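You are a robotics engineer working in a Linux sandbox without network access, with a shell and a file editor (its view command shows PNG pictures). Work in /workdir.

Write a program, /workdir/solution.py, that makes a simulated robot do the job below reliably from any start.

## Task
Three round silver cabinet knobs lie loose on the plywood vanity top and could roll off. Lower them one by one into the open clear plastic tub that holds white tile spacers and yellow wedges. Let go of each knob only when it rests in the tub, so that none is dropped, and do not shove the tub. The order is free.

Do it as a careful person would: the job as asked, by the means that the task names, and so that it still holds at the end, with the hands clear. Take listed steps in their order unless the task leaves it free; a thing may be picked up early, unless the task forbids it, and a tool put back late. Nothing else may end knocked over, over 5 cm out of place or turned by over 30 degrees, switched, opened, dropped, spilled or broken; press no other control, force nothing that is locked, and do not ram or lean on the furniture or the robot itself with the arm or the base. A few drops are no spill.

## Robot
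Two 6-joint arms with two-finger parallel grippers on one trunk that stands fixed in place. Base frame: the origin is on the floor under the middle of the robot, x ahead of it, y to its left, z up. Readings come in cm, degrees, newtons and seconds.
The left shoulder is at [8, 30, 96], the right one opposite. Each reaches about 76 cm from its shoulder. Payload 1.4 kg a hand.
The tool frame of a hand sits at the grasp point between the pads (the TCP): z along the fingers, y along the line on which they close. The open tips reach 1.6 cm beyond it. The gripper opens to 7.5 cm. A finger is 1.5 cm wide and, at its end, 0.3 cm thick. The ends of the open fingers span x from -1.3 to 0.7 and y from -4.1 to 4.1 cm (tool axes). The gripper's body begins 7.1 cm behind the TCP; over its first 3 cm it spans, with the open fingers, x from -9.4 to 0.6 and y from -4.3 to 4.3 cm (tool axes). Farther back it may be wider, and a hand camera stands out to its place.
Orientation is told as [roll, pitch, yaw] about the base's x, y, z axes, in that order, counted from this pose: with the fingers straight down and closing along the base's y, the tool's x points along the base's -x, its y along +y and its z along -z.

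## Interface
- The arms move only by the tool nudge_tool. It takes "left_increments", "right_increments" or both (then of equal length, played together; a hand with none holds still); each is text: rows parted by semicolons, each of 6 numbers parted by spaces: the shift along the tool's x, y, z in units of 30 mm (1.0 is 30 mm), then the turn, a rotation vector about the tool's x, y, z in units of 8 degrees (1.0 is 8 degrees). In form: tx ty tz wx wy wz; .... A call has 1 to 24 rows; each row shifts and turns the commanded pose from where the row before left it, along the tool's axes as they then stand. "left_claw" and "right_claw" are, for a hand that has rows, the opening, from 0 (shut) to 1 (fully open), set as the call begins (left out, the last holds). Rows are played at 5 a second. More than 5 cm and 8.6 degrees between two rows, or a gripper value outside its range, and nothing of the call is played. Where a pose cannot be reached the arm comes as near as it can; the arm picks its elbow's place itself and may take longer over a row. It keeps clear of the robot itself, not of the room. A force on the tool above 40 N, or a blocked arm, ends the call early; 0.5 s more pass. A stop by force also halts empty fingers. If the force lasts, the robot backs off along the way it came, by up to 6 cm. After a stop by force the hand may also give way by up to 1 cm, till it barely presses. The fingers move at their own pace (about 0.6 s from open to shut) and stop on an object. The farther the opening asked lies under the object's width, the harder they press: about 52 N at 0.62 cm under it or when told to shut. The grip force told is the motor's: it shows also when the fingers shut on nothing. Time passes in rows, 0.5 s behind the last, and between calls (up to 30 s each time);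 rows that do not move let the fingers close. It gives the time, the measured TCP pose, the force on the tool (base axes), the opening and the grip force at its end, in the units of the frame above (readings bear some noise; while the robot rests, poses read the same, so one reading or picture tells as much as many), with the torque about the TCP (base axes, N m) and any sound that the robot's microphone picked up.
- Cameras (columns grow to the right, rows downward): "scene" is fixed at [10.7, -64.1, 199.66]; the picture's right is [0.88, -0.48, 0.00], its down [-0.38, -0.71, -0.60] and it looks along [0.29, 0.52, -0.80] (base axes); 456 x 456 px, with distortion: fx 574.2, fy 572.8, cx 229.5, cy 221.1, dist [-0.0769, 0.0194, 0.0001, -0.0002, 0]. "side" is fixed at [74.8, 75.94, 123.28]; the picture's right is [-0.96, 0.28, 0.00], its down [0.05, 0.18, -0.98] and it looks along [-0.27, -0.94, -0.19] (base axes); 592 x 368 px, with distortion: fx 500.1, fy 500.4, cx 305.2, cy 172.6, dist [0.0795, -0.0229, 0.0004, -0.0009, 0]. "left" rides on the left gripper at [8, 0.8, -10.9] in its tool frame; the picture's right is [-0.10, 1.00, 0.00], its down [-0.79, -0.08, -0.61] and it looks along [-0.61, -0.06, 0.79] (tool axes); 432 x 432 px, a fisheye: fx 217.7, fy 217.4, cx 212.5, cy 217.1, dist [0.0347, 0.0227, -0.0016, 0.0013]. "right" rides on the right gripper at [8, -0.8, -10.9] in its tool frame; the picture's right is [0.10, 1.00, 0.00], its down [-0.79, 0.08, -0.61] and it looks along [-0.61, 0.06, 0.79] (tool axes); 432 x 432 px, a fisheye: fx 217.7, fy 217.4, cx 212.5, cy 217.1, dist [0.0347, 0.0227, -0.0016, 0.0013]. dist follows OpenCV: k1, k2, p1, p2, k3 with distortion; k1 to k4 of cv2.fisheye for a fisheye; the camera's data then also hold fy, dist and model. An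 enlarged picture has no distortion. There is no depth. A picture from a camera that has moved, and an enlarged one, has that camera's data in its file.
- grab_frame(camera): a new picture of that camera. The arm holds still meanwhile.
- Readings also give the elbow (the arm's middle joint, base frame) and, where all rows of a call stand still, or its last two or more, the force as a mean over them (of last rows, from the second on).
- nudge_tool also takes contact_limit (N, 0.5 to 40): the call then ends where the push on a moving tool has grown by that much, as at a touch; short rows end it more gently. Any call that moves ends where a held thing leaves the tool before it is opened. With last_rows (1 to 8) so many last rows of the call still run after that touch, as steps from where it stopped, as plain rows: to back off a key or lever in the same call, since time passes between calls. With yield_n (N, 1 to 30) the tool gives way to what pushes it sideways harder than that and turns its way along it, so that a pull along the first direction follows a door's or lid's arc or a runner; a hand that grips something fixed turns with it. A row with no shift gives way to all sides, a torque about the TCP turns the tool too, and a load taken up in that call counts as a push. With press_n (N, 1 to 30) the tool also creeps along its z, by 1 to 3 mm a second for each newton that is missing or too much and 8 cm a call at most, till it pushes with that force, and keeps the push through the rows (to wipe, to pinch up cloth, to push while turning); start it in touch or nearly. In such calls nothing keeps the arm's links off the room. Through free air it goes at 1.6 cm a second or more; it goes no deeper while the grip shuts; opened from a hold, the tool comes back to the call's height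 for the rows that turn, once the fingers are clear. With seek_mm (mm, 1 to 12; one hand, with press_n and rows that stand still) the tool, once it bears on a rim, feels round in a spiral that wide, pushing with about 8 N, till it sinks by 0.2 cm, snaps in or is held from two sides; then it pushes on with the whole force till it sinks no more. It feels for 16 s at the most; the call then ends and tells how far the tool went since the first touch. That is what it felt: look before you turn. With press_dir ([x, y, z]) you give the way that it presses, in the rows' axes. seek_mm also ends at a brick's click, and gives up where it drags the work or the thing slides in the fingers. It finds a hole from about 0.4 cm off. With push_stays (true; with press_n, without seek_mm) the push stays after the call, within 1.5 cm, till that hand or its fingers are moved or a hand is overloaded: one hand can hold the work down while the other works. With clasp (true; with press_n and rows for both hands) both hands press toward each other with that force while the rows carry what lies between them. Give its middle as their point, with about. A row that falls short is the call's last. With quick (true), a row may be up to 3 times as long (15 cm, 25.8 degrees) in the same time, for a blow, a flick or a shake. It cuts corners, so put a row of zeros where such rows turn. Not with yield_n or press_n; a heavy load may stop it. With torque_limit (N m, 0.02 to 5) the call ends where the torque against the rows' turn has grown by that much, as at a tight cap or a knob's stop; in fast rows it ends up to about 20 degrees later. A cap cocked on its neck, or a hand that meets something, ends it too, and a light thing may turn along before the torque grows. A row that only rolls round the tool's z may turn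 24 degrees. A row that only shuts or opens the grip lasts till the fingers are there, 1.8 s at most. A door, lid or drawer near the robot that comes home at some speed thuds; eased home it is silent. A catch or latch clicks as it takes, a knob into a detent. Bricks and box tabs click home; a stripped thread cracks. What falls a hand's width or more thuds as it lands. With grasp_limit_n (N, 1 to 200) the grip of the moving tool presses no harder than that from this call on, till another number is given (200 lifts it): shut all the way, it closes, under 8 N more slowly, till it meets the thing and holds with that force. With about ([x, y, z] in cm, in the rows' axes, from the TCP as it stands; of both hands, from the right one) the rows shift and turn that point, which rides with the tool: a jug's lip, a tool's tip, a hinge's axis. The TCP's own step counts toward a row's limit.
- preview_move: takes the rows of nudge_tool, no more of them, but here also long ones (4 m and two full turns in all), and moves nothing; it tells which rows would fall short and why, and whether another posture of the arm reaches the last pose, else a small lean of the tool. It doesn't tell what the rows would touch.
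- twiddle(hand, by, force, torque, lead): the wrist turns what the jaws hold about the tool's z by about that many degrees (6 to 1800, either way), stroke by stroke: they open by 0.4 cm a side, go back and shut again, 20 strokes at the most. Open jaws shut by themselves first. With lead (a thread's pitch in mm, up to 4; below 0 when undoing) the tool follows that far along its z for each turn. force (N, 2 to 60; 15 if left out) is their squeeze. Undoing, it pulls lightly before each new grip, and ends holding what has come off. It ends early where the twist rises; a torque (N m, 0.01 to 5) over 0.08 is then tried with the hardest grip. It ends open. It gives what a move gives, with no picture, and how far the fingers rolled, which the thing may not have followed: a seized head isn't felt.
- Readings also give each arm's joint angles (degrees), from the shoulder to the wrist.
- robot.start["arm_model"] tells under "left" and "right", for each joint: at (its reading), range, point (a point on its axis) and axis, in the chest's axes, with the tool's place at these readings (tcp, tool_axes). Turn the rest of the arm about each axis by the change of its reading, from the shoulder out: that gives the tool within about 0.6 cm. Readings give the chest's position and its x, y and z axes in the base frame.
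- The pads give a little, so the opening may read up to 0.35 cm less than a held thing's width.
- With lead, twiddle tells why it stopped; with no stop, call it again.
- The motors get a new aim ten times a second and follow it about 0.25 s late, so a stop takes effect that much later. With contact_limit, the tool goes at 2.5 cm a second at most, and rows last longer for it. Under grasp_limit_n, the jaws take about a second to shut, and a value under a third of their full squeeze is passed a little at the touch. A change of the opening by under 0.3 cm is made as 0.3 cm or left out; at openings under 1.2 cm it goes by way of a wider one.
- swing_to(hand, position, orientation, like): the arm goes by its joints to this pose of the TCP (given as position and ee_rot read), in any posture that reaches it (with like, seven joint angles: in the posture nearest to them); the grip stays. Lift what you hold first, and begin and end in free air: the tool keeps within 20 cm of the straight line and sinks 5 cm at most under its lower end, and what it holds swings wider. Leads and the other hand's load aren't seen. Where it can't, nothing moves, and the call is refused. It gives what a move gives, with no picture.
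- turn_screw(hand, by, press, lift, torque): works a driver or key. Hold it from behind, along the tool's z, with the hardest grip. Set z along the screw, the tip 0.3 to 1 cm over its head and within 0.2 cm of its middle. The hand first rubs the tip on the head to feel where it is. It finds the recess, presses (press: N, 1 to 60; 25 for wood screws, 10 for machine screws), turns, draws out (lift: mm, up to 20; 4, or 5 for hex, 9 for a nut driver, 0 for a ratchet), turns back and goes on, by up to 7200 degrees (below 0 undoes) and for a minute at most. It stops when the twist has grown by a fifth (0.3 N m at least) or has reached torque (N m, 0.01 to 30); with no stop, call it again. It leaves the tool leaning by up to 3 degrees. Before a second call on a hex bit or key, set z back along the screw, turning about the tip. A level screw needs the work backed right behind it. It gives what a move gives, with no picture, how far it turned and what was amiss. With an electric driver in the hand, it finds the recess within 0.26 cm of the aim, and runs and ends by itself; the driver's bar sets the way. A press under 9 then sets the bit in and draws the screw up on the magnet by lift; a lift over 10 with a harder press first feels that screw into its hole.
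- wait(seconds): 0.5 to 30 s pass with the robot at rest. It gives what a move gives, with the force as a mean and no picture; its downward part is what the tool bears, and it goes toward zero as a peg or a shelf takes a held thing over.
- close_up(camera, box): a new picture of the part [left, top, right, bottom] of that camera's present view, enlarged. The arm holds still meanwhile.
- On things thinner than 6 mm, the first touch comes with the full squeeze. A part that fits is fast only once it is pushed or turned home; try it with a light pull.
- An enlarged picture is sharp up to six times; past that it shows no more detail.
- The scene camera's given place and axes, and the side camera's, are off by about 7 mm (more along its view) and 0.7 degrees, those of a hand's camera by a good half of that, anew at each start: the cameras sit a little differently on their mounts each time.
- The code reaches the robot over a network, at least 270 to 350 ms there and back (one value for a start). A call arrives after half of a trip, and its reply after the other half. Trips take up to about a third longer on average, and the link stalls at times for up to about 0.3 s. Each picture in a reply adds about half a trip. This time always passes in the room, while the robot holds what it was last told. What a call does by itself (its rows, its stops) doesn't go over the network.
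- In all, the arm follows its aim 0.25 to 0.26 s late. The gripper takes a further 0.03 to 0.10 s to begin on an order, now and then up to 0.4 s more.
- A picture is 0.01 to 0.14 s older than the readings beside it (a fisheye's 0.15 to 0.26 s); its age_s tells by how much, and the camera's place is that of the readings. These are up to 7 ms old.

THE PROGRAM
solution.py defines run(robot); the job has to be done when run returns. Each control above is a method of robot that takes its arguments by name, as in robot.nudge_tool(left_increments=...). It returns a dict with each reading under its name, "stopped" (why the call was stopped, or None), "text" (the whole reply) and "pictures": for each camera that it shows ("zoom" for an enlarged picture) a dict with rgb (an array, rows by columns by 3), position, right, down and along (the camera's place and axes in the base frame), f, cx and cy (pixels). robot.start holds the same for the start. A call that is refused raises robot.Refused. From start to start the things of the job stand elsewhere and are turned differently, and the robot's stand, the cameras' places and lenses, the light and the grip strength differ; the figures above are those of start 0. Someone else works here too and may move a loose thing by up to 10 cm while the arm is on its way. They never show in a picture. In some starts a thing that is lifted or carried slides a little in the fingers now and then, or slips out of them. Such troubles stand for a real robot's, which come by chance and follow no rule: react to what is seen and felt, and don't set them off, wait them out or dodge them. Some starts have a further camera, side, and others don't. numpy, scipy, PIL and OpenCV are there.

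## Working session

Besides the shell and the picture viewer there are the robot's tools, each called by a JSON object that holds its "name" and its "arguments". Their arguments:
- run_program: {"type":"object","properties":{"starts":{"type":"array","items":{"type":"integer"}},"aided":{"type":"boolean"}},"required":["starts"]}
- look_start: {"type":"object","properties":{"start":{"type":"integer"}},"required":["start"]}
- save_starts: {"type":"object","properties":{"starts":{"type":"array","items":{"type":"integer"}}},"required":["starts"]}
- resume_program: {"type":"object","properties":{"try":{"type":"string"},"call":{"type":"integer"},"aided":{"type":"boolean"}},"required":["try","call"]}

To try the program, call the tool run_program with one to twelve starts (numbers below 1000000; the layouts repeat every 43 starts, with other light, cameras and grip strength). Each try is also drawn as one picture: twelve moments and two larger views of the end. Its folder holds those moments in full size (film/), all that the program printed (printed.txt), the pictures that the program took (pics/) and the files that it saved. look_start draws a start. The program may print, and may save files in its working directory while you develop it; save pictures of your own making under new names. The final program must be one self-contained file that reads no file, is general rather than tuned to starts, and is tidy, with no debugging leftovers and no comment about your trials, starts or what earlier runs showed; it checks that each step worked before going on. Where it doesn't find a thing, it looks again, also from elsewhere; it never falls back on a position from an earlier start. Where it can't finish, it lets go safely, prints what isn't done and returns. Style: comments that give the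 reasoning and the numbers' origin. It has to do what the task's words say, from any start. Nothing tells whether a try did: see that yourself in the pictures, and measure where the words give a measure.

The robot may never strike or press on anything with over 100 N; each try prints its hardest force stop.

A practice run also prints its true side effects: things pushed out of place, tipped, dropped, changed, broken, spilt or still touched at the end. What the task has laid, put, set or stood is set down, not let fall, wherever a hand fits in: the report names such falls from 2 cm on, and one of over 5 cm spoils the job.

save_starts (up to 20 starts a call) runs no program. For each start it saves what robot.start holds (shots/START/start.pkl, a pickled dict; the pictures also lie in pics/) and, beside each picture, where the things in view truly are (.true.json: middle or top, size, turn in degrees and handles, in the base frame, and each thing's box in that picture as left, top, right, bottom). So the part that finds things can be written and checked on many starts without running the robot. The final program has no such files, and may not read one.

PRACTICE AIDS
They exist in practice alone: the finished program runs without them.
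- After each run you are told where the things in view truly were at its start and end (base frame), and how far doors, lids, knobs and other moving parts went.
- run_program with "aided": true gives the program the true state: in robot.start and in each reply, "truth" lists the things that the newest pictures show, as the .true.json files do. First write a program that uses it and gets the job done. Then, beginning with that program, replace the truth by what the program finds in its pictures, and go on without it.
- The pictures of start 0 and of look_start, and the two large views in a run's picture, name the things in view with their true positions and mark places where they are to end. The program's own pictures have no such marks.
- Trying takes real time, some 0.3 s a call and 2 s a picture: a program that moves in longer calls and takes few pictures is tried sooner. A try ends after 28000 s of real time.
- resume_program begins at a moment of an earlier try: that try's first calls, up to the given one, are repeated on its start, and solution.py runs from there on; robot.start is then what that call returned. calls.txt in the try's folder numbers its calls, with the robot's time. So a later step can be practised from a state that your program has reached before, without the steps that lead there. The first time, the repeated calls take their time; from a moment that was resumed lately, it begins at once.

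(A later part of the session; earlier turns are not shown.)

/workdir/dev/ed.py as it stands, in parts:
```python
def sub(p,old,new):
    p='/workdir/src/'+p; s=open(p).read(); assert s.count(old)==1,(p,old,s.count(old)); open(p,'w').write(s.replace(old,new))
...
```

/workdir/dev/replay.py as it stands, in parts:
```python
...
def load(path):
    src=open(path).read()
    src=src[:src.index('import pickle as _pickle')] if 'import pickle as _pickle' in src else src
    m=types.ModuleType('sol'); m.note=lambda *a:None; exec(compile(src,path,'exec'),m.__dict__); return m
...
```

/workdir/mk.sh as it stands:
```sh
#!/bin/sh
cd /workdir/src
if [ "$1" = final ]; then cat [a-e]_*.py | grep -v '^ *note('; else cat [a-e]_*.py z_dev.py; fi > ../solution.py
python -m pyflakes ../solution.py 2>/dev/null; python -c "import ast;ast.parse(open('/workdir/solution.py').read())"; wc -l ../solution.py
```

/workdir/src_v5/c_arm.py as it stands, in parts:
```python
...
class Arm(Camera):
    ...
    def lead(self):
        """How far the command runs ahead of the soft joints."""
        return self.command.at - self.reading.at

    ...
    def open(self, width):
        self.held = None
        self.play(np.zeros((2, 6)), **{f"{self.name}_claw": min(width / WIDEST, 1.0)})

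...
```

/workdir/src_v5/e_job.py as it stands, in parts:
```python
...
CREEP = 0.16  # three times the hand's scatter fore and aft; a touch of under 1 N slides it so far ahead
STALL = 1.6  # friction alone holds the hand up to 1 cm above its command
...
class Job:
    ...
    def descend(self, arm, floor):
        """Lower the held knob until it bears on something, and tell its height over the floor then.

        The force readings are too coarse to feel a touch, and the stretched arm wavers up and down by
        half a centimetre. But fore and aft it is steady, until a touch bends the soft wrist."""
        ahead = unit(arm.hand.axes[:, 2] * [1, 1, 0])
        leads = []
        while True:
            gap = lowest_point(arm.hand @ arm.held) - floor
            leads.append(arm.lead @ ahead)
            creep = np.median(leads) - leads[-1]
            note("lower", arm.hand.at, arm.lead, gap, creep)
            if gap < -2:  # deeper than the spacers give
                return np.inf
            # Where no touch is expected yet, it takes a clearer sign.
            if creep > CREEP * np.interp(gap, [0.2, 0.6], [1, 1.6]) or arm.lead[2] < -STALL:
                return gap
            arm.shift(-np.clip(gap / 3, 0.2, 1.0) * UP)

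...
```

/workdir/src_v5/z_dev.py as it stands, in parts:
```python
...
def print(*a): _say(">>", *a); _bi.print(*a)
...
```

```bash
cd /workdir; cat src/z_dev.py; cat dev/td4.py; cat dev/ed.py; cat dev/pl.sh; ls runs
```

```text
import pickle as _pickle, traceback as _tb, time as _time, builtins as _bi
np.set_printoptions(precision=2, suppress=True, linewidth=200)
_LOG = []
_TXT = open("notes.txt", "w")
def _say(*a): _bi.print(*a, file=_TXT, flush=True)
def print(*a): _say(">>", *a); _bi.print(*a)
def _fmt(a):
    if isinstance(a, Pose):
        z = a.axes[:, 2]
        if z[2] > 0.9: return "<%s yaw%.0f ax%s>" % (a.at, bearing(a.axes[:, 0]), np.degrees(z[:2]).round(1))
        return "<%s h%.0f t%.1f>" % (a.at, bearing(z), math.degrees(math.acos(np.clip(-z[2], -1, 1))))
    if isinstance(a, (float, np.floating)): return "%.2f" % a
    return str(a)
def note(*args):
    _LOG.append(("note", args[0], [(a.at.copy(), a.axes.copy()) if isinstance(a, Pose) else a for a in args[1:]]))
    _say("   ", *map(_fmt, args))
class _Spy:
    def __init__(self, robot):
        self._r, self.start, self.Refused, self.n = robot, robot.start, robot.Refused, 0
        _LOG.append(("start", {}, robot.start))
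    def __getattr__(self, name):
        def call(**kw):
            r = getattr(self._r, name)(**kw); self.n += 1
            _LOG.append((name, kw, r))
            if r.get("pictures") and "truth" in r:
                _say("#%d" % self.n, kw.get("camera"), [(t["name"][:3], t["centre"], t.get("tilt") if "knob" in t["name"] else t.get("yaw")) for t in r["truth"] if "knob" in t["name"] or "tub" in t["name"]])
            elif r.get("pictures"): _say("#%d" % self.n, kw.get("camera"))
            odd = [l for l in r["text"].split("\n") if not l.startswith(("left_", "right_", "chest", "clock", "left joints allow", "right joints allow")) and l.strip()]
            if name == "nudge_tool" and (odd or r.get("stopped")): _say("#%d" % self.n, "TEXT", r.get("clock"), r.get("stopped"), odd)
            return r
        return call
_run = run
def run(robot):
    try: _run(_Spy(robot))
    except Exception: print("CRASH", _tb.format_exc())
    finally: _pickle.dump(_LOG, open("log.pkl", "wb"))
"""touchdown sequences with the true gap (true knob centre over the model wedges of the true tub)"""
from replay import *
m=load('/workdir/solution.py'); OUT=[]
for run in sys.argv[1:]:
  for d in sorted(glob.glob('/workdir/runs/'+run+('_*' if '_' not in run else ''))):
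    L=pickle.load(open(d+'/log.pkl','rb')); tub0=None; cur=[]; last=None; k=0; n=0; stow=None
    for i,e in enumerate(L):
        if e[0]!='note':
            n+=1; r=e[2]
            if 'truth' in r and any('knob' in t['name'] for t in r['truth']): last=r['truth']
            if any('tub' in t['name'] for t in r.get('truth',[])): tt=[t for t in r['truth'] if 'tub' in t['name']][0]
            if e[0]=='nudge_tool': side='left' if 'left_increments' in e[1] else 'right'; rr=r
            continue
        if e[1]=='tub' and tub0 is None: tub0=m.Pose(*e[2][1])
        if e[1]=='drop': cur=[]; drop=e[2]
        if e[1]=='lower':
            at,lead,gap,creep=e[2]
            a=min([t for t in last if 'knob' in t['name']],key=lambda t:np.linalg.norm((t['centre']-at)[:2]))
            cur.append((gap,creep,lead[2],*a['centre'],a['tilt'],at[2],rr[side+'_force'][2],rr[side+'_ee_rot'][1],*lead[:2]))
        if e[1]=='stowed' and cur:
            kn=m.Pose(*e[2][0]); yaw=tt['yaw']; yaw+=90*round((m.bearing(tub0.axes[:,0])-yaw)/90); tub=m.Pose.standing(*tt['centre'][:2],yaw)
            ang=np.radians(np.arange(0,360,6)); pts=np.vstack([np.c_[r*np.cos(ang),np.sin(ang)*r,0*ang+h] for r,h in [(1.35,0),(0.9,0),(0.45,0),(1.47,.2),(1.58,.4),(1.38,.8),(.79,2.5)]])
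            A=np.array(cur); tg=[]
            for row in A:
                c=row[3:6]; P=tub.local(c+(pts-[0,0,1.25])@kn.axes.T); tg.append((P[:,2]-m.fill_height(P)).min())
            A=np.c_[A,tg]; OUT.append((d[14:],n,drop[0],A,(m.bearing(m.Pose(*drop[1]).axes[:,2])-yaw+180)%360-180))
            s=A[:,0]<1.0
            print(d[14:],n,drop[0][:2],'h%.0f'%OUT[-1][-1]); 
            for nm,c in (('est ',0),('true',-1),('cmd ',None),('creep',1),('leadz',2)):
                v=A[s,c] if c is not None else A[s,0]+A[s,2]
                print('   %-6s'%nm,' '.join('%5.2f'%x for x in v))
            cur=[]
pickle.dump(OUT,open('/tmp/td4.pkl','wb'))
def sub(p,old,new):
    p='/workdir/src/'+p; s=open(p).read(); assert s.count(old)==1,(p,old,s.count(old)); open(p,'w').write(s.replace(old,new))
def between(p,a,b,new):
    p='/workdir/src/'+p; s=open(p).read(); assert s.count(a)==1,(a,s.count(a)); i=s.index(a); j=s.index(b,i) if b else len(s); open(p,'w').write(s[:i]+new+s[j:])
A,B,C,D,E='a_head.py','b_vision.py','c_arm.py','d_plan.py','e_job.py'
#!/bin/sh
# compact log: truth only when it changes; no candidates unless asked
python - "$@" <<'P'
import sys,re,glob
d=sorted(glob.glob('/workdir/runs/*'+sys.argv[1]))[-1]; skip=sys.argv[2].split(',') if len(sys.argv)>2 else ['candidate','option']
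last=set(); n=''
for l in open(d+'/notes.txt'):
    l=l.rstrip()
    m=re.match(r'#(\d+) (scene|left|right|None)(.*)',l)
    if m:
        n=m.group(1); items=re.findall(r"\('(...)', \[(.*?)\], (.*?)\)",m.group(3)); new=[i for i in items if i not in last]
        last|=set(items)
        if new: print('  TRUE',' '.join('%s[%s]%s'%i for i in new))
        continue
    if 'TEXT' in l and ' None ["' in l and 'out of reach' not in l and 'sound' not in l and l.count('"')<=2 and "joints allow" in l and l.rstrip().endswith(']"]'): continue
    w=l.split()
    if w and w[0] in skip: continue
    print(n,re.sub(r' +',' ',l)[:210])
P
002_start0
003_start0
004_start0
005_start1
005_start18
006_start1
006_start2
006_start3
007_start1
007_start18
007_start2
007_start3
007_start4
007_start8
008_start1
009_start0
010_start1
010_start2
010_start4
011_start2
012_start2
013_start2
014_start2
015_start13
015_start19
015_start2
015_start6
016_start2
017_start2
018_start0
018_start16
018_start3
018_start5
019_start0
020_start0
020_start14
020_start16
020_start7
021_start0
021_start14
021_start16
021_start19
021_start6
021_start9
022_start14
023_start14
024_start0
025_start14
026_start14
026_start19
026_start5
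026_start9
027_start1
027_start10
027_start2
027_start3
027_start4
027_start8
028_start11
028_start12
028_start13
028_start15
028_start17
028_start18
029_start18
030_start18
031_start18
032_start43
032_start48
032_start52
032_start55
032_start57
032_start62
033_start48
034_start105
034_start48
034_start55
034_start57
034_start86
034_start95
035_start48
036_start44
036_start45
036_start46
036_start47
036_start49
036_start50
036_start51
036_start53
```

```bash
cd /workdir/dev; export OMP_NUM_THREADS=1; python td4.py 036 034 035 > /tmp/td4.txt; wc -l /tmp/td4.txt; cat /tmp/td4.txt | head -250
```

```text
252 /tmp/td4.txt
036_start44 91 [2.25 2.4 ] h72
   est     0.39  0.44 -0.00 -0.19 -0.07 -0.19 -0.37 -0.50 -0.48 -0.51 -0.49
   true    0.66  0.79  0.39  0.06  0.29  0.19 -0.01 -0.11 -0.11 -0.11 -0.22
   cmd     0.54  0.33  0.14 -0.06 -0.26 -0.46 -0.66 -0.86 -1.06 -1.26 -1.48
   creep  -0.15 -0.09 -0.05 -0.04  0.03  0.02  0.03  0.07  0.10  0.10  0.48
   leadz   0.15 -0.10  0.14  0.13 -0.19 -0.27 -0.29 -0.36 -0.58 -0.75 -0.98
036_start44 146 [-2.25  2.4 ] h109
   est     0.58 -0.05 -0.27  0.39  0.08 -0.39 -0.39 -0.65
   true    0.77  0.08 -0.23  0.47  0.17 -0.23 -0.23 -0.55
   cmd     0.67  0.49  0.28  0.07 -0.12 -0.32 -0.51 -0.73
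   creep  -0.03 -0.09  0.13  0.09  0.02  0.09 -0.00  0.26
   leadz   0.09  0.54  0.54 -0.32 -0.20  0.07 -0.12 -0.08
036_start44 207 [ 0.75 -0.  ] h89
   est     0.73  0.53  0.29
   true    0.48  0.19  0.01
   cmd     0.54  0.29  0.10
   creep   0.00  0.04  0.32
   leadz  -0.19 -0.24 -0.19
036_start45 64 [ 3. -0.] h-19
   est     0.58  0.66  0.51  0.54  0.02  0.03 -0.24
   true    0.81  0.91  0.70  0.70  0.20  0.20 -0.03
   cmd     0.57  0.36  0.14 -0.06 -0.24 -0.44 -0.65
   creep  -0.11 -0.02 -0.01  0.03  0.03  0.05  0.22
   leadz  -0.01 -0.30 -0.37 -0.60 -0.26 -0.47 -0.42
036_start45 133 [ 1.5 -3.2] h-20
   est     0.35  0.21 -0.13 -0.38
   true    0.68  0.48  0.19 -0.07
   cmd     0.21  0.02 -0.17 -0.39
   creep   0.00  0.06 -0.01  0.36
   leadz  -0.14 -0.20 -0.04 -0.01
036_start45 189 [-0.75  1.6 ] h0
   est     0.32  0.29  0.11 -0.20 -0.22 -0.22 -0.21
   true    0.31  0.42  0.22 -0.07 -0.08 -0.08 -0.05
   cmd     0.33  0.13 -0.08 -0.27 -0.48 -0.68 -0.87
   creep   0.00  0.05  0.06  0.10  0.06  0.10  0.19
   leadz   0.01 -0.16 -0.19 -0.07 -0.26 -0.46 -0.66
036_start46 80 [-2.25 -2.4 ] h-109
   est     0.95  0.60  0.19  0.17  0.15 -0.15 -0.18
   true    1.04  0.63  0.23  0.23  0.23 -0.07 -0.06
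   cmd     0.54  0.23  0.04 -0.16 -0.36 -0.56 -0.76
   creep   0.03  0.00 -0.00  0.00  0.04  0.02  0.16
   leadz  -0.41 -0.38 -0.15 -0.33 -0.51 -0.40 -0.58
036_start46 168 [ 3. -0.] h-21
   est     0.69  0.60  0.40  0.47  0.27  0.22 -0.35
   true    0.86  0.86  0.76  0.76  0.58  0.06 -0.06
   cmd     0.73  0.50  0.30  0.10 -0.10 -0.30 -0.50
   creep  -0.02 -0.03 -0.07  0.04  0.02  0.15  0.16
   leadz   0.04 -0.09 -0.10 -0.36 -0.37 -0.51 -0.15
036_start46 226 [-1.5  1.6] h-99
   est     0.72  0.35  0.38 -0.01 -0.35 -0.32 -0.35 -0.38
   true    0.98  0.69  0.69  0.29  0.01 -0.01 -0.01  0.01
   cmd     0.25  0.01 -0.19 -0.40 -0.60 -0.80 -1.00 -1.20
   creep   0.08 -0.01  0.01  0.09  0.13  0.09  0.09  0.18
   leadz  -0.47 -0.34 -0.57 -0.39 -0.25 -0.48 -0.65 -0.82
036_start47 71 [2.25 0.8 ] h15
   est     0.50  0.13  0.09  0.03  0.05 -0.11 -0.11 -0.15 -0.11
   true    0.65  0.16  0.17  0.15  0.15 -0.05 -0.05 -0.07 -0.07
   cmd     0.46  0.26  0.06 -0.14 -0.34 -0.54 -0.74 -0.94 -1.14
   creep  -0.15 -0.15 -0.14  0.00  0.06  0.04  0.05  0.15  0.19
   leadz  -0.04  0.13 -0.02 -0.16 -0.38 -0.42 -0.62 -0.78 -1.03
036_start47 130 [-2.25  2.4 ] h110
   est     0.49  0.54  0.15  0.16 -0.08 -0.09 -0.12
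   true    0.62  0.63  0.23  0.23  0.03  0.03 -0.07
   cmd     0.49  0.29  0.09 -0.11 -0.33 -0.53 -0.71
   creep  -0.05  0.00 -0.04 -0.00 -0.02  0.02  0.19
   leadz   0.00 -0.25 -0.07 -0.27 -0.24 -0.44 -0.60
036_start47 198 [-0.75 -2.4 ] h90
   est     0.86  0.59  0.46  0.05 -0.03 -0.05 -0.05
   true    0.80  0.60  0.42  0.01  0.02 -0.08 -0.05
   cmd     0.66  0.36  0.16 -0.05 -0.25 -0.45 -0.64
   creep   0.07  0.08  0.13  0.00  0.12  0.15  0.38
   leadz  -0.20 -0.23 -0.30 -0.10 -0.22 -0.40 -0.59
036_start49 170 [0.75 3.2 ] h92
   est     0.39  0.34  0.24 -0.15 -0.25 -0.30 -0.33 -0.30 -0.34
   true    0.61  0.61  0.41  0.11  0.01  0.01  0.01  0.01 -0.00
   cmd     0.17 -0.03 -0.23 -0.42 -0.62 -0.82 -1.02 -1.22 -1.43
   creep   0.00  0.00 -0.02 -0.01  0.00  0.00  0.13  0.15  0.27
   leadz  -0.22 -0.37 -0.47 -0.27 -0.37 -0.52 -0.69 -0.93 -1.09
036_start49 224 [ 0. -0.] h92
   est     0.80  0.44  0.04  0.08 -0.02
   true    0.71  0.41  0.01  0.01 -0.08
   cmd     0.27  0.01 -0.18 -0.38 -0.59
   creep   0.06  0.10  0.04  0.04  0.19
   leadz  -0.53 -0.43 -0.22 -0.46 -0.58
036_start50 65 [-2.25  2.4 ] h165
   est     0.76  0.38  0.35 -0.01 -0.02 -0.05 -0.29 -0.30 -0.29 -0.35
   true    1.00  0.60  0.60  0.20  0.20  0.20 -0.00 -0.02 -0.12 -0.13
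   cmd     0.55  0.30  0.10 -0.09 -0.29 -0.49 -0.69 -0.89 -1.09 -1.30
   creep   0.03  0.02  0.03 -0.00 -0.01  0.02  0.04  0.10  0.13  0.23
   leadz  -0.21 -0.08 -0.25 -0.08 -0.27 -0.44 -0.40 -0.59 -0.80 -0.95
036_start50 125 [-2.25 -2.4 ] h-174
   est     0.88  0.89  0.40  0.38 -0.12 -0.07 -0.34 -0.31 -0.34 -0.38
   true    1.24  1.14  0.64  0.62  0.14  0.14 -0.08 -0.08 -0.09 -0.09
   cmd     0.56  0.27 -0.02 -0.22 -0.42 -0.62 -0.81 -1.01 -1.22 -1.42
   creep  -0.03  0.00  0.03  0.07 -0.01 -0.00  0.03  0.04  0.14  0.20
   leadz  -0.32 -0.62 -0.42 -0.60 -0.30 -0.55 -0.48 -0.71 -0.88 -1.04
036_start50 191 [ 0. -0.] h176
   est     0.57 -0.03  0.43 -0.00 -0.04
   true    0.51 -0.09  0.42 -0.06 -0.05
   cmd     0.44  0.24  0.04 -0.16 -0.36
   creep  -0.02 -0.02  0.10  0.13  0.25
   leadz  -0.13  0.27 -0.39 -0.16 -0.32
036_start51 66 [ 3. -0.] h-12
   est     0.32  0.28  0.29 -0.03 -0.06 -0.32 -0.31 -0.30 -0.29
   true    0.58  0.48  0.48  0.18  0.08 -0.04 -0.04 -0.04 -0.06
   cmd     0.33  0.13 -0.07 -0.27 -0.47 -0.67 -0.87 -1.07 -1.27
   creep  -0.03 -0.00  0.02 -0.03  0.01  0.07  0.09  0.12  0.31
   leadz   0.01 -0.15 -0.36 -0.24 -0.41 -0.35 -0.56 -0.77 -0.98
036_start51 125 [-0.75  1.6 ] h-90
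   est     0.25  0.25  0.08  0.13 -0.23 -0.23
   true    0.36  0.46  0.26  0.26  0.06 -0.01
   cmd     0.43  0.23  0.03 -0.17 -0.39 -0.57
   creep   0.01  0.00 -0.01  0.07  0.08  0.29
   leadz   0.18 -0.02 -0.06 -0.30 -0.15 -0.34
036_start51 180 [-1.5 -2.4] h-100
   est     0.45  0.41  0.34  0.02  0.02 -0.02 -0.07 -0.06
   true    0.48  0.38  0.38  0.08  0.08 -0.02 -0.02 -0.01
   cmd     0.75  0.55  0.34  0.14 -0.06 -0.26 -0.46 -0.65
   creep  -0.03  0.03 -0.04  0.04 -0.01  0.04  0.05  0.22
   leadz   0.29  0.14  0.01  0.12 -0.08 -0.23 -0.39 -0.59
036_start53 112 [-0.75  2.4 ] h96
   est     0.89  0.50  0.50  0.09  0.10  0.05  0.09  0.05
   true    0.81  0.41  0.41  0.01  0.01  0.01  0.01  0.02
   cmd     0.60  0.32  0.11 -0.08 -0.28 -0.48 -0.68 -0.88
   creep   0.00  0.01  0.04  0.03  0.05  0.08  0.10  0.23
   leadz  -0.28 -0.18 -0.38 -0.17 -0.38 -0.53 -0.77 -0.93
036_start53 199 [ 3. -0.] h26
   est     0.68  0.57  0.16  0.07  0.06
   true    0.60  0.50  0.10  0.00  0.00
   cmd     0.24  0.02 -0.20 -0.40 -0.59
   creep   0.00  0.00 -0.02  0.00  0.24
   leadz  -0.44 -0.55 -0.36 -0.47 -0.64
036_start53 282 [2.25 4.8 ] h85
   est     0.63  0.63  0.15  0.13 -0.02  0.01 -0.03 -0.12
   true    0.67  0.67  0.17  0.18  0.07  0.07  0.07 -0.04
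   cmd     0.21 -0.00 -0.20 -0.40 -0.60 -0.80 -1.00 -1.21
   creep   0.05  0.05  0.00  0.01  0.06  0.07  0.14  0.35
   leadz  -0.43 -0.64 -0.35 -0.53 -0.58 -0.81 -0.97 -1.10
034_start105 71 [ 2.25 -0.  ] h81
   est     0.83  0.85  0.76  0.01  0.01 -0.06  0.04 -0.05 -0.04
   true    0.87  0.87  0.65 -0.03 -0.03 -0.03  0.07 -0.04 -0.04
   cmd     1.03  0.75  0.46  0.23  0.02 -0.17 -0.37 -0.58 -0.78
   creep  -0.09 -0.04  0.12  0.00  0.02 -0.06 -0.00  0.11  0.19
   leadz   0.19 -0.10 -0.30  0.22  0.01 -0.11 -0.41 -0.53 -0.74
034_start105 137 [0.  3.2] h96
   est     0.83  0.86  0.97  0.62  0.48  0.34  0.26
   true    0.98  1.08  1.08  0.78  0.68  0.58  0.37
   cmd     1.15  0.87  0.59  0.27  0.07 -0.13 -0.35
   creep  -0.04 -0.06 -0.02 -0.00 -0.03  0.03  0.40
   leadz   0.32  0.01 -0.38 -0.35 -0.41 -0.47 -0.61
034_start105 196 [-1.5 -0. ] h91
   est     0.67  0.25 -0.03 -0.19 -0.23 -0.24 -0.25 -0.24 -0.22
   true   -0.21 -0.21 -0.21 -0.21 -0.21 -0.21 -0.21 -0.21 -0.22
   cmd     0.62  0.40  0.21  0.01 -0.19 -0.39 -0.60 -0.79 -1.00
   creep  -0.01 -0.01 -0.06  0.00 -0.05 -0.02  0.12  0.13  0.25
   leadz  -0.05  0.15  0.24  0.20  0.04 -0.15 -0.35 -0.55 -0.78
034_start48 94 [ 0. -0.] h170
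   est     0.75  0.93  0.14  0.19
   true    1.02  0.62  0.10 -0.08
   cmd     1.36  1.10  0.82  0.59
   creep  -0.02  0.07  0.00  0.25
   leadz   0.61  0.16  0.67  0.41
034_start48 163 [-3.   2.4] h158
   est     0.82  0.44  0.41  0.25  0.13  0.11  0.08
   true    0.68  0.28  0.18  0.08 -0.02 -0.04 -0.15
   cmd     0.61  0.33  0.13 -0.07 -0.28 -0.48 -0.67
   creep   0.06  0.01  0.02  0.04  0.04  0.10  0.31
   leadz  -0.20 -0.11 -0.28 -0.33 -0.41 -0.59 -0.75
034_start55 95 [ 0.75 -3.2 ] h-91
   est     0.77  0.15  0.21 -0.24
   true    1.03  0.44  0.43 -0.11
   cmd     0.20 -0.05 -0.25 -0.45
   creep   0.03 -0.05  0.02  0.20
   leadz  -0.57 -0.20 -0.46 -0.21
034_start55 158 [-3.   2.4] h170
   est     0.45  0.36  0.21  0.25 -0.25 -0.35 -0.31 -0.40 -0.37 -0.41
   true    0.74  0.64  0.54  0.52  0.14 -0.08 -0.09 -0.08 -0.08 -0.10
   cmd     0.23  0.03 -0.17 -0.37 -0.57 -0.77 -0.97 -1.17 -1.37 -1.57
   creep  -0.02 -0.01 -0.01  0.03 -0.07  0.01  0.10  0.16  0.16  0.23
   leadz  -0.23 -0.34 -0.38 -0.63 -0.32 -0.42 -0.66 -0.77 -1.00 -1.16
034_start55 215 [0.75 0.8 ] h-91
   est     0.48  0.25  0.07  0.02 -0.25 -0.26 -0.33 -0.31
   true    0.65  0.47  0.37  0.27  0.06 -0.04 -0.05 -0.05
   cmd     0.27  0.06 -0.15 -0.35 -0.55 -0.75 -0.95 -1.14
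   creep  -0.05 -0.14 -0.08 -0.02  0.07  0.09  0.15  0.23
   leadz  -0.21 -0.19 -0.22 -0.37 -0.30 -0.49 -0.62 -0.84
034_start57 116 [-0.75  1.6 ] h-0
   est    -0.17 -0.18 -0.16 -0.12 -0.06 -0.28
   true    0.05 -0.06 -0.06  0.06  0.25 -0.06
   cmd     0.60  0.41  0.21  0.00 -0.20 -0.39
   creep  -0.12  0.10  0.13  0.00 -0.07  0.21
   leadz   0.77  0.59  0.37  0.13 -0.14 -0.11
034_start57 198 [ 0.75 -3.2 ] h-20
   est     0.83  0.47  0.41 -0.07 -0.05 -0.11 -0.13 -0.17
   true    0.88  0.58  0.48  0.08  0.06 -0.04 -0.04 -0.05
   cmd     0.55  0.28  0.08 -0.11 -0.32 -0.51 -0.71 -0.92
   creep  -0.05 -0.08 -0.00 -0.02  0.02  0.01  0.07  0.20
   leadz  -0.28 -0.18 -0.32 -0.04 -0.26 -0.40 -0.58 -0.74
034_start57 257 [ 3. -0.] h-20
   est     0.82  0.48  0.33  0.06 -0.11 -0.22 -0.24
   true    1.02  0.62  0.52  0.22  0.02 -0.09 -0.10
   cmd     0.60  0.34  0.14 -0.06 -0.25 -0.45 -0.66
   creep  -0.01  0.00 -0.02  0.02  0.03  0.09  0.23
   leadz  -0.21 -0.14 -0.19 -0.12 -0.14 -0.23 -0.42
034_start86 62 [ 2.25 -0.  ] h81
   est     0.89  0.50  0.46  0.35 -0.08 -0.04
   true    0.86  0.56  0.46  0.33 -0.07 -0.08
   cmd     0.48  0.19 -0.01 -0.21 -0.40 -0.61
   creep  -0.03 -0.02 -0.00  0.05  0.10  0.25
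   leadz  -0.41 -0.31 -0.47 -0.56 -0.32 -0.57
034_start86 148 [-1.5 -0. ] h91
   est     0.88  0.73  0.24  0.02 -0.18 -0.33 -0.33 -0.43
   true    0.92  0.72  0.32  0.02 -0.17 -0.35 -0.35 -0.13
   cmd     0.53  0.24  0.01 -0.19 -0.39 -0.59 -0.79 -1.00
   creep  -0.05 -0.01  0.00  0.05  0.03  0.05  0.05  0.30
   leadz  -0.35 -0.50 -0.23 -0.21 -0.21 -0.26 -0.46 -0.57
034_start86 217 [0.75 4.  ] h91
   est     0.81  0.61  0.36  0.31  0.32  0.33  0.24  0.22  0.23
   true    1.22  1.16  0.86  0.86  0.82  0.82  0.66  0.66  0.66
   cmd     0.27  0.00 -0.20 -0.40 -0.60 -0.80 -1.00 -1.20 -1.40
   creep   0.04  0.01  0.04  0.05  0.03  0.06  0.13  0.13  0.16
   leadz  -0.54 -0.60 -0.56 -0.70 -0.91 -1.12 -1.24 -1.42 -1.63
034_start95 84 [0.75 2.4 ] h2
   est     0.87  0.78 -0.16 -0.11 -0.09 -0.06 -0.23 -0.19 -0.22 -0.23 -0.29
   true    0.96  0.88 -0.02 -0.02  0.07  0.07 -0.01 -0.11 -0.11 -0.11 -0.09
   cmd     0.71  0.42  0.17 -0.03 -0.23 -0.43 -0.63 -0.83 -1.03 -1.23 -1.44
   creep   0.07  0.15  0.08  0.09  0.02  0.03  0.10  0.13  0.11  0.09  0.30
   leadz  -0.17 -0.35  0.33  0.08 -0.13 -0.37 -0.40 -0.64 -0.81 -1.00 -1.14
034_start95 187 [ 2.25 -4.  ] h-28
   est     0.95  0.11  0.14 -0.04  0.00 -0.25 -0.28 -0.34 -0.49 -0.57
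   true    1.43  0.53  0.53  0.45  0.45  0.15  0.23  0.03 -0.10 -0.11
   cmd     0.89  0.58  0.38  0.18 -0.02 -0.21 -0.41 -0.61 -0.81 -1.01
   creep   0.02  0.03  0.01 -0.08 -0.06 -0.02  0.03  0.06  0.12  0.18
   leadz  -0.06  0.47  0.24  0.22 -0.02  0.03 -0.13 -0.27 -0.32 -0.45
034_start95 237 [ 3.75 -0.  ] h-18
   est     0.92  0.65  0.44  0.16  0.18
   true    1.00  0.60  0.50  0.18  0.18
   cmd     0.45  0.15 -0.06 -0.26 -0.46
   creep  -0.00  0.01 -0.01  0.14  0.17
   leadz  -0.47 -0.50 -0.50 -0.42 -0.64
035_start48 50 [-3.  -2.4] h-170
   est     0.64  0.24  0.19  0.10  0.12  0.14  0.12  0.10
   true    0.47  0.07 -0.03 -0.03 -0.03 -0.05 -0.05 -0.05
   cmd     0.13 -0.08 -0.28 -0.48 -0.68 -0.88 -1.08 -1.28
   creep  -0.03 -0.02 -0.01  0.08  0.06  0.12  0.16  0.22
   leadz  -0.51 -0.31 -0.46 -0.57 -0.79 -1.02 -1.20 -1.39
035_start48 103 [-3.   2.4] h160
   est     0.71  0.74  0.28  0.18  0.06 -0.21 -0.28 -0.30 -0.30
   true    0.96  0.96  0.46  0.36  0.26 -0.04 -0.04 -0.04 -0.05
   cmd     0.53  0.29  0.06 -0.14 -0.34 -0.54 -0.74 -0.94 -1.14
```

```bash
cd /workdir/dev; cat > td5.py <<'P'
import pickle,numpy as np
O=pickle.load(open('/tmp/td4.pkl','rb'))
def ev(rule,name):
    tg=[];extra=[]
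    for d,n,spot,A,h in O:
        if d.endswith('105') and n==196 or (d.endswith('86') and n==217) or (d.endswith('105') and n==137): continue
        k=next((i for i,r in enumerate(A) if rule(r[0],r[1],r[2])),len(A)-1)
        tg.append(A[k,-1]); extra.append(len(A)-1-k)
    tg=np.array(tg); print('%-30s saved %.2f steps; true gap: n>0.1 %d n>0.2 %d max %.2f of %d'%(name,np.mean(extra),(tg>0.1).sum(),(tg>0.2).sum(),tg.max(),len(tg)))
base=lambda g,c,l: c>0.16*np.interp(g,[.2,.6],[1,1.6]) or l<-1.6
ev(base,'base')
for lo in (0.3,0.4,0.5,0.6,0.7):
  for g0 in (-0.3,-0.2,-0.1,0):
    ev(lambda g,c,l: c>0.16*np.interp(g,[g0,.2,.6],[lo,1,1.6]) or l<-1.6,'gap %s lo %s'%(g0,lo))
for lo in (0.25,0.4,0.5):
  for c0,c1 in ((-0.9,-0.3),(-1.0,-0.5),(-.8,-.2),(-0.7,-0.3)):
    ev(lambda g,c,l: c>0.16*np.interp(g,[.2,.6],[1,1.6])*np.interp(g+l,[c0,c1],[lo,1]) or l<-1.6,'cmd %s %s lo %s'%(c0,c1,lo))
P
python td5.py
```

```text
base                           saved 0.00 steps; true gap: n>0.1 1 n>0.2 0 max 0.18 of 39
gap -0.3 lo 0.3                saved 1.38 steps; true gap: n>0.1 1 n>0.2 0 max 0.18 of 39
gap -0.2 lo 0.3                saved 1.44 steps; true gap: n>0.1 1 n>0.2 0 max 0.18 of 39
gap -0.1 lo 0.3                saved 1.49 steps; true gap: n>0.1 2 n>0.2 1 max 0.29 of 39
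gap 0 lo 0.3                   saved 1.64 steps; true gap: n>0.1 2 n>0.2 1 max 0.29 of 39
gap -0.3 lo 0.4                saved 1.15 steps; true gap: n>0.1 1 n>0.2 0 max 0.18 of 39
gap -0.2 lo 0.4                saved 1.33 steps; true gap: n>0.1 1 n>0.2 0 max 0.18 of 39
gap -0.1 lo 0.4                saved 1.36 steps; true gap: n>0.1 1 n>0.2 0 max 0.18 of 39
gap 0 lo 0.4                   saved 1.44 steps; true gap: n>0.1 2 n>0.2 1 max 0.29 of 39
gap -0.3 lo 0.5                saved 1.03 steps; true gap: n>0.1 1 n>0.2 0 max 0.18 of 39
gap -0.2 lo 0.5                saved 1.10 steps; true gap: n>0.1 1 n>0.2 0 max 0.18 of 39
gap -0.1 lo 0.5                saved 1.21 steps; true gap: n>0.1 1 n>0.2 0 max 0.18 of 39
gap 0 lo 0.5                   saved 1.26 steps; true gap: n>0.1 2 n>0.2 1 max 0.29 of 39
gap -0.3 lo 0.6                saved 0.82 steps; true gap: n>0.1 1 n>0.2 0 max 0.18 of 39
gap -0.2 lo 0.6                saved 0.95 steps; true gap: n>0.1 1 n>0.2 0 max 0.18 of 39
gap -0.1 lo 0.6                saved 1.03 steps; true gap: n>0.1 1 n>0.2 0 max 0.18 of 39
gap 0 lo 0.6                   saved 1.03 steps; true gap: n>0.1 1 n>0.2 0 max 0.18 of 39
gap -0.3 lo 0.7                saved 0.69 steps; true gap: n>0.1 1 n>0.2 0 max 0.18 of 39
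gap -0.2 lo 0.7                saved 0.69 steps; true gap: n>0.1 1 n>0.2 0 max 0.18 of 39
gap -0.1 lo 0.7                saved 0.72 steps; true gap: n>0.1 1 n>0.2 0 max 0.18 of 39
gap 0 lo 0.7                   saved 0.77 steps; true gap: n>0.1 1 n>0.2 0 max 0.18 of 39
cmd -0.9 -0.3 lo 0.25          saved 0.87 steps; true gap: n>0.1 1 n>0.2 0 max 0.18 of 39
cmd -1.0 -0.5 lo 0.25          saved 0.64 steps; true gap: n>0.1 1 n>0.2 0 max 0.18 of 39
cmd -0.8 -0.2 lo 0.25          saved 1.00 steps; true gap: n>0.1 1 n>0.2 0 max 0.18 of 39
cmd -0.7 -0.3 lo 0.25          saved 1.03 steps; true gap: n>0.1 1 n>0.2 0 max 0.18 of 39
cmd -0.9 -0.3 lo 0.4           saved 0.72 steps; true gap: n>0.1 1 n>0.2 0 max 0.18 of 39
cmd -1.0 -0.5 lo 0.4           saved 0.59 steps; true gap: n>0.1 1 n>0.2 0 max 0.18 of 39
cmd -0.8 -0.2 lo 0.4           saved 0.87 steps; true gap: n>0.1 1 n>0.2 0 max 0.18 of 39
cmd -0.7 -0.3 lo 0.4           saved 0.90 steps; true gap: n>0.1 1 n>0.2 0 max 0.18 of 39
cmd -0.9 -0.3 lo 0.5           saved 0.67 steps; true gap: n>0.1 1 n>0.2 0 max 0.18 of 39
cmd -1.0 -0.5 lo 0.5           saved 0.56 steps; true gap: n>0.1 1 n>0.2 0 max 0.18 of 39
cmd -0.8 -0.2 lo 0.5           saved 0.79 steps; true gap: n>0.1 1 n>0.2 0 max 0.18 of 39
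cmd -0.7 -0.3 lo 0.5           saved 0.79 steps; true gap: n>0.1 1 n>0.2 0 max 0.18 of 39
```

```bash
cd /workdir/dev; python - <<'P'
from ed import *
sub(E,"""            # Where no touch is expected yet, it takes a clearer sign.
            if creep > CREEP * np.interp(gap, [0.2, 0.6], [1, 1.6]) or arm.lead[2] < -STALL:""",
"""            # Where no touch is expected yet it takes a clearer sign, and where one is overdue a fainter one.
            if creep > CREEP * np.interp(gap, [-0.2, 0.6], [0.4, 1.6]) or arm.lead[2] < -STALL:""")
P
cd ..; ./mk.sh
```

```text
1702 ../solution.py
```

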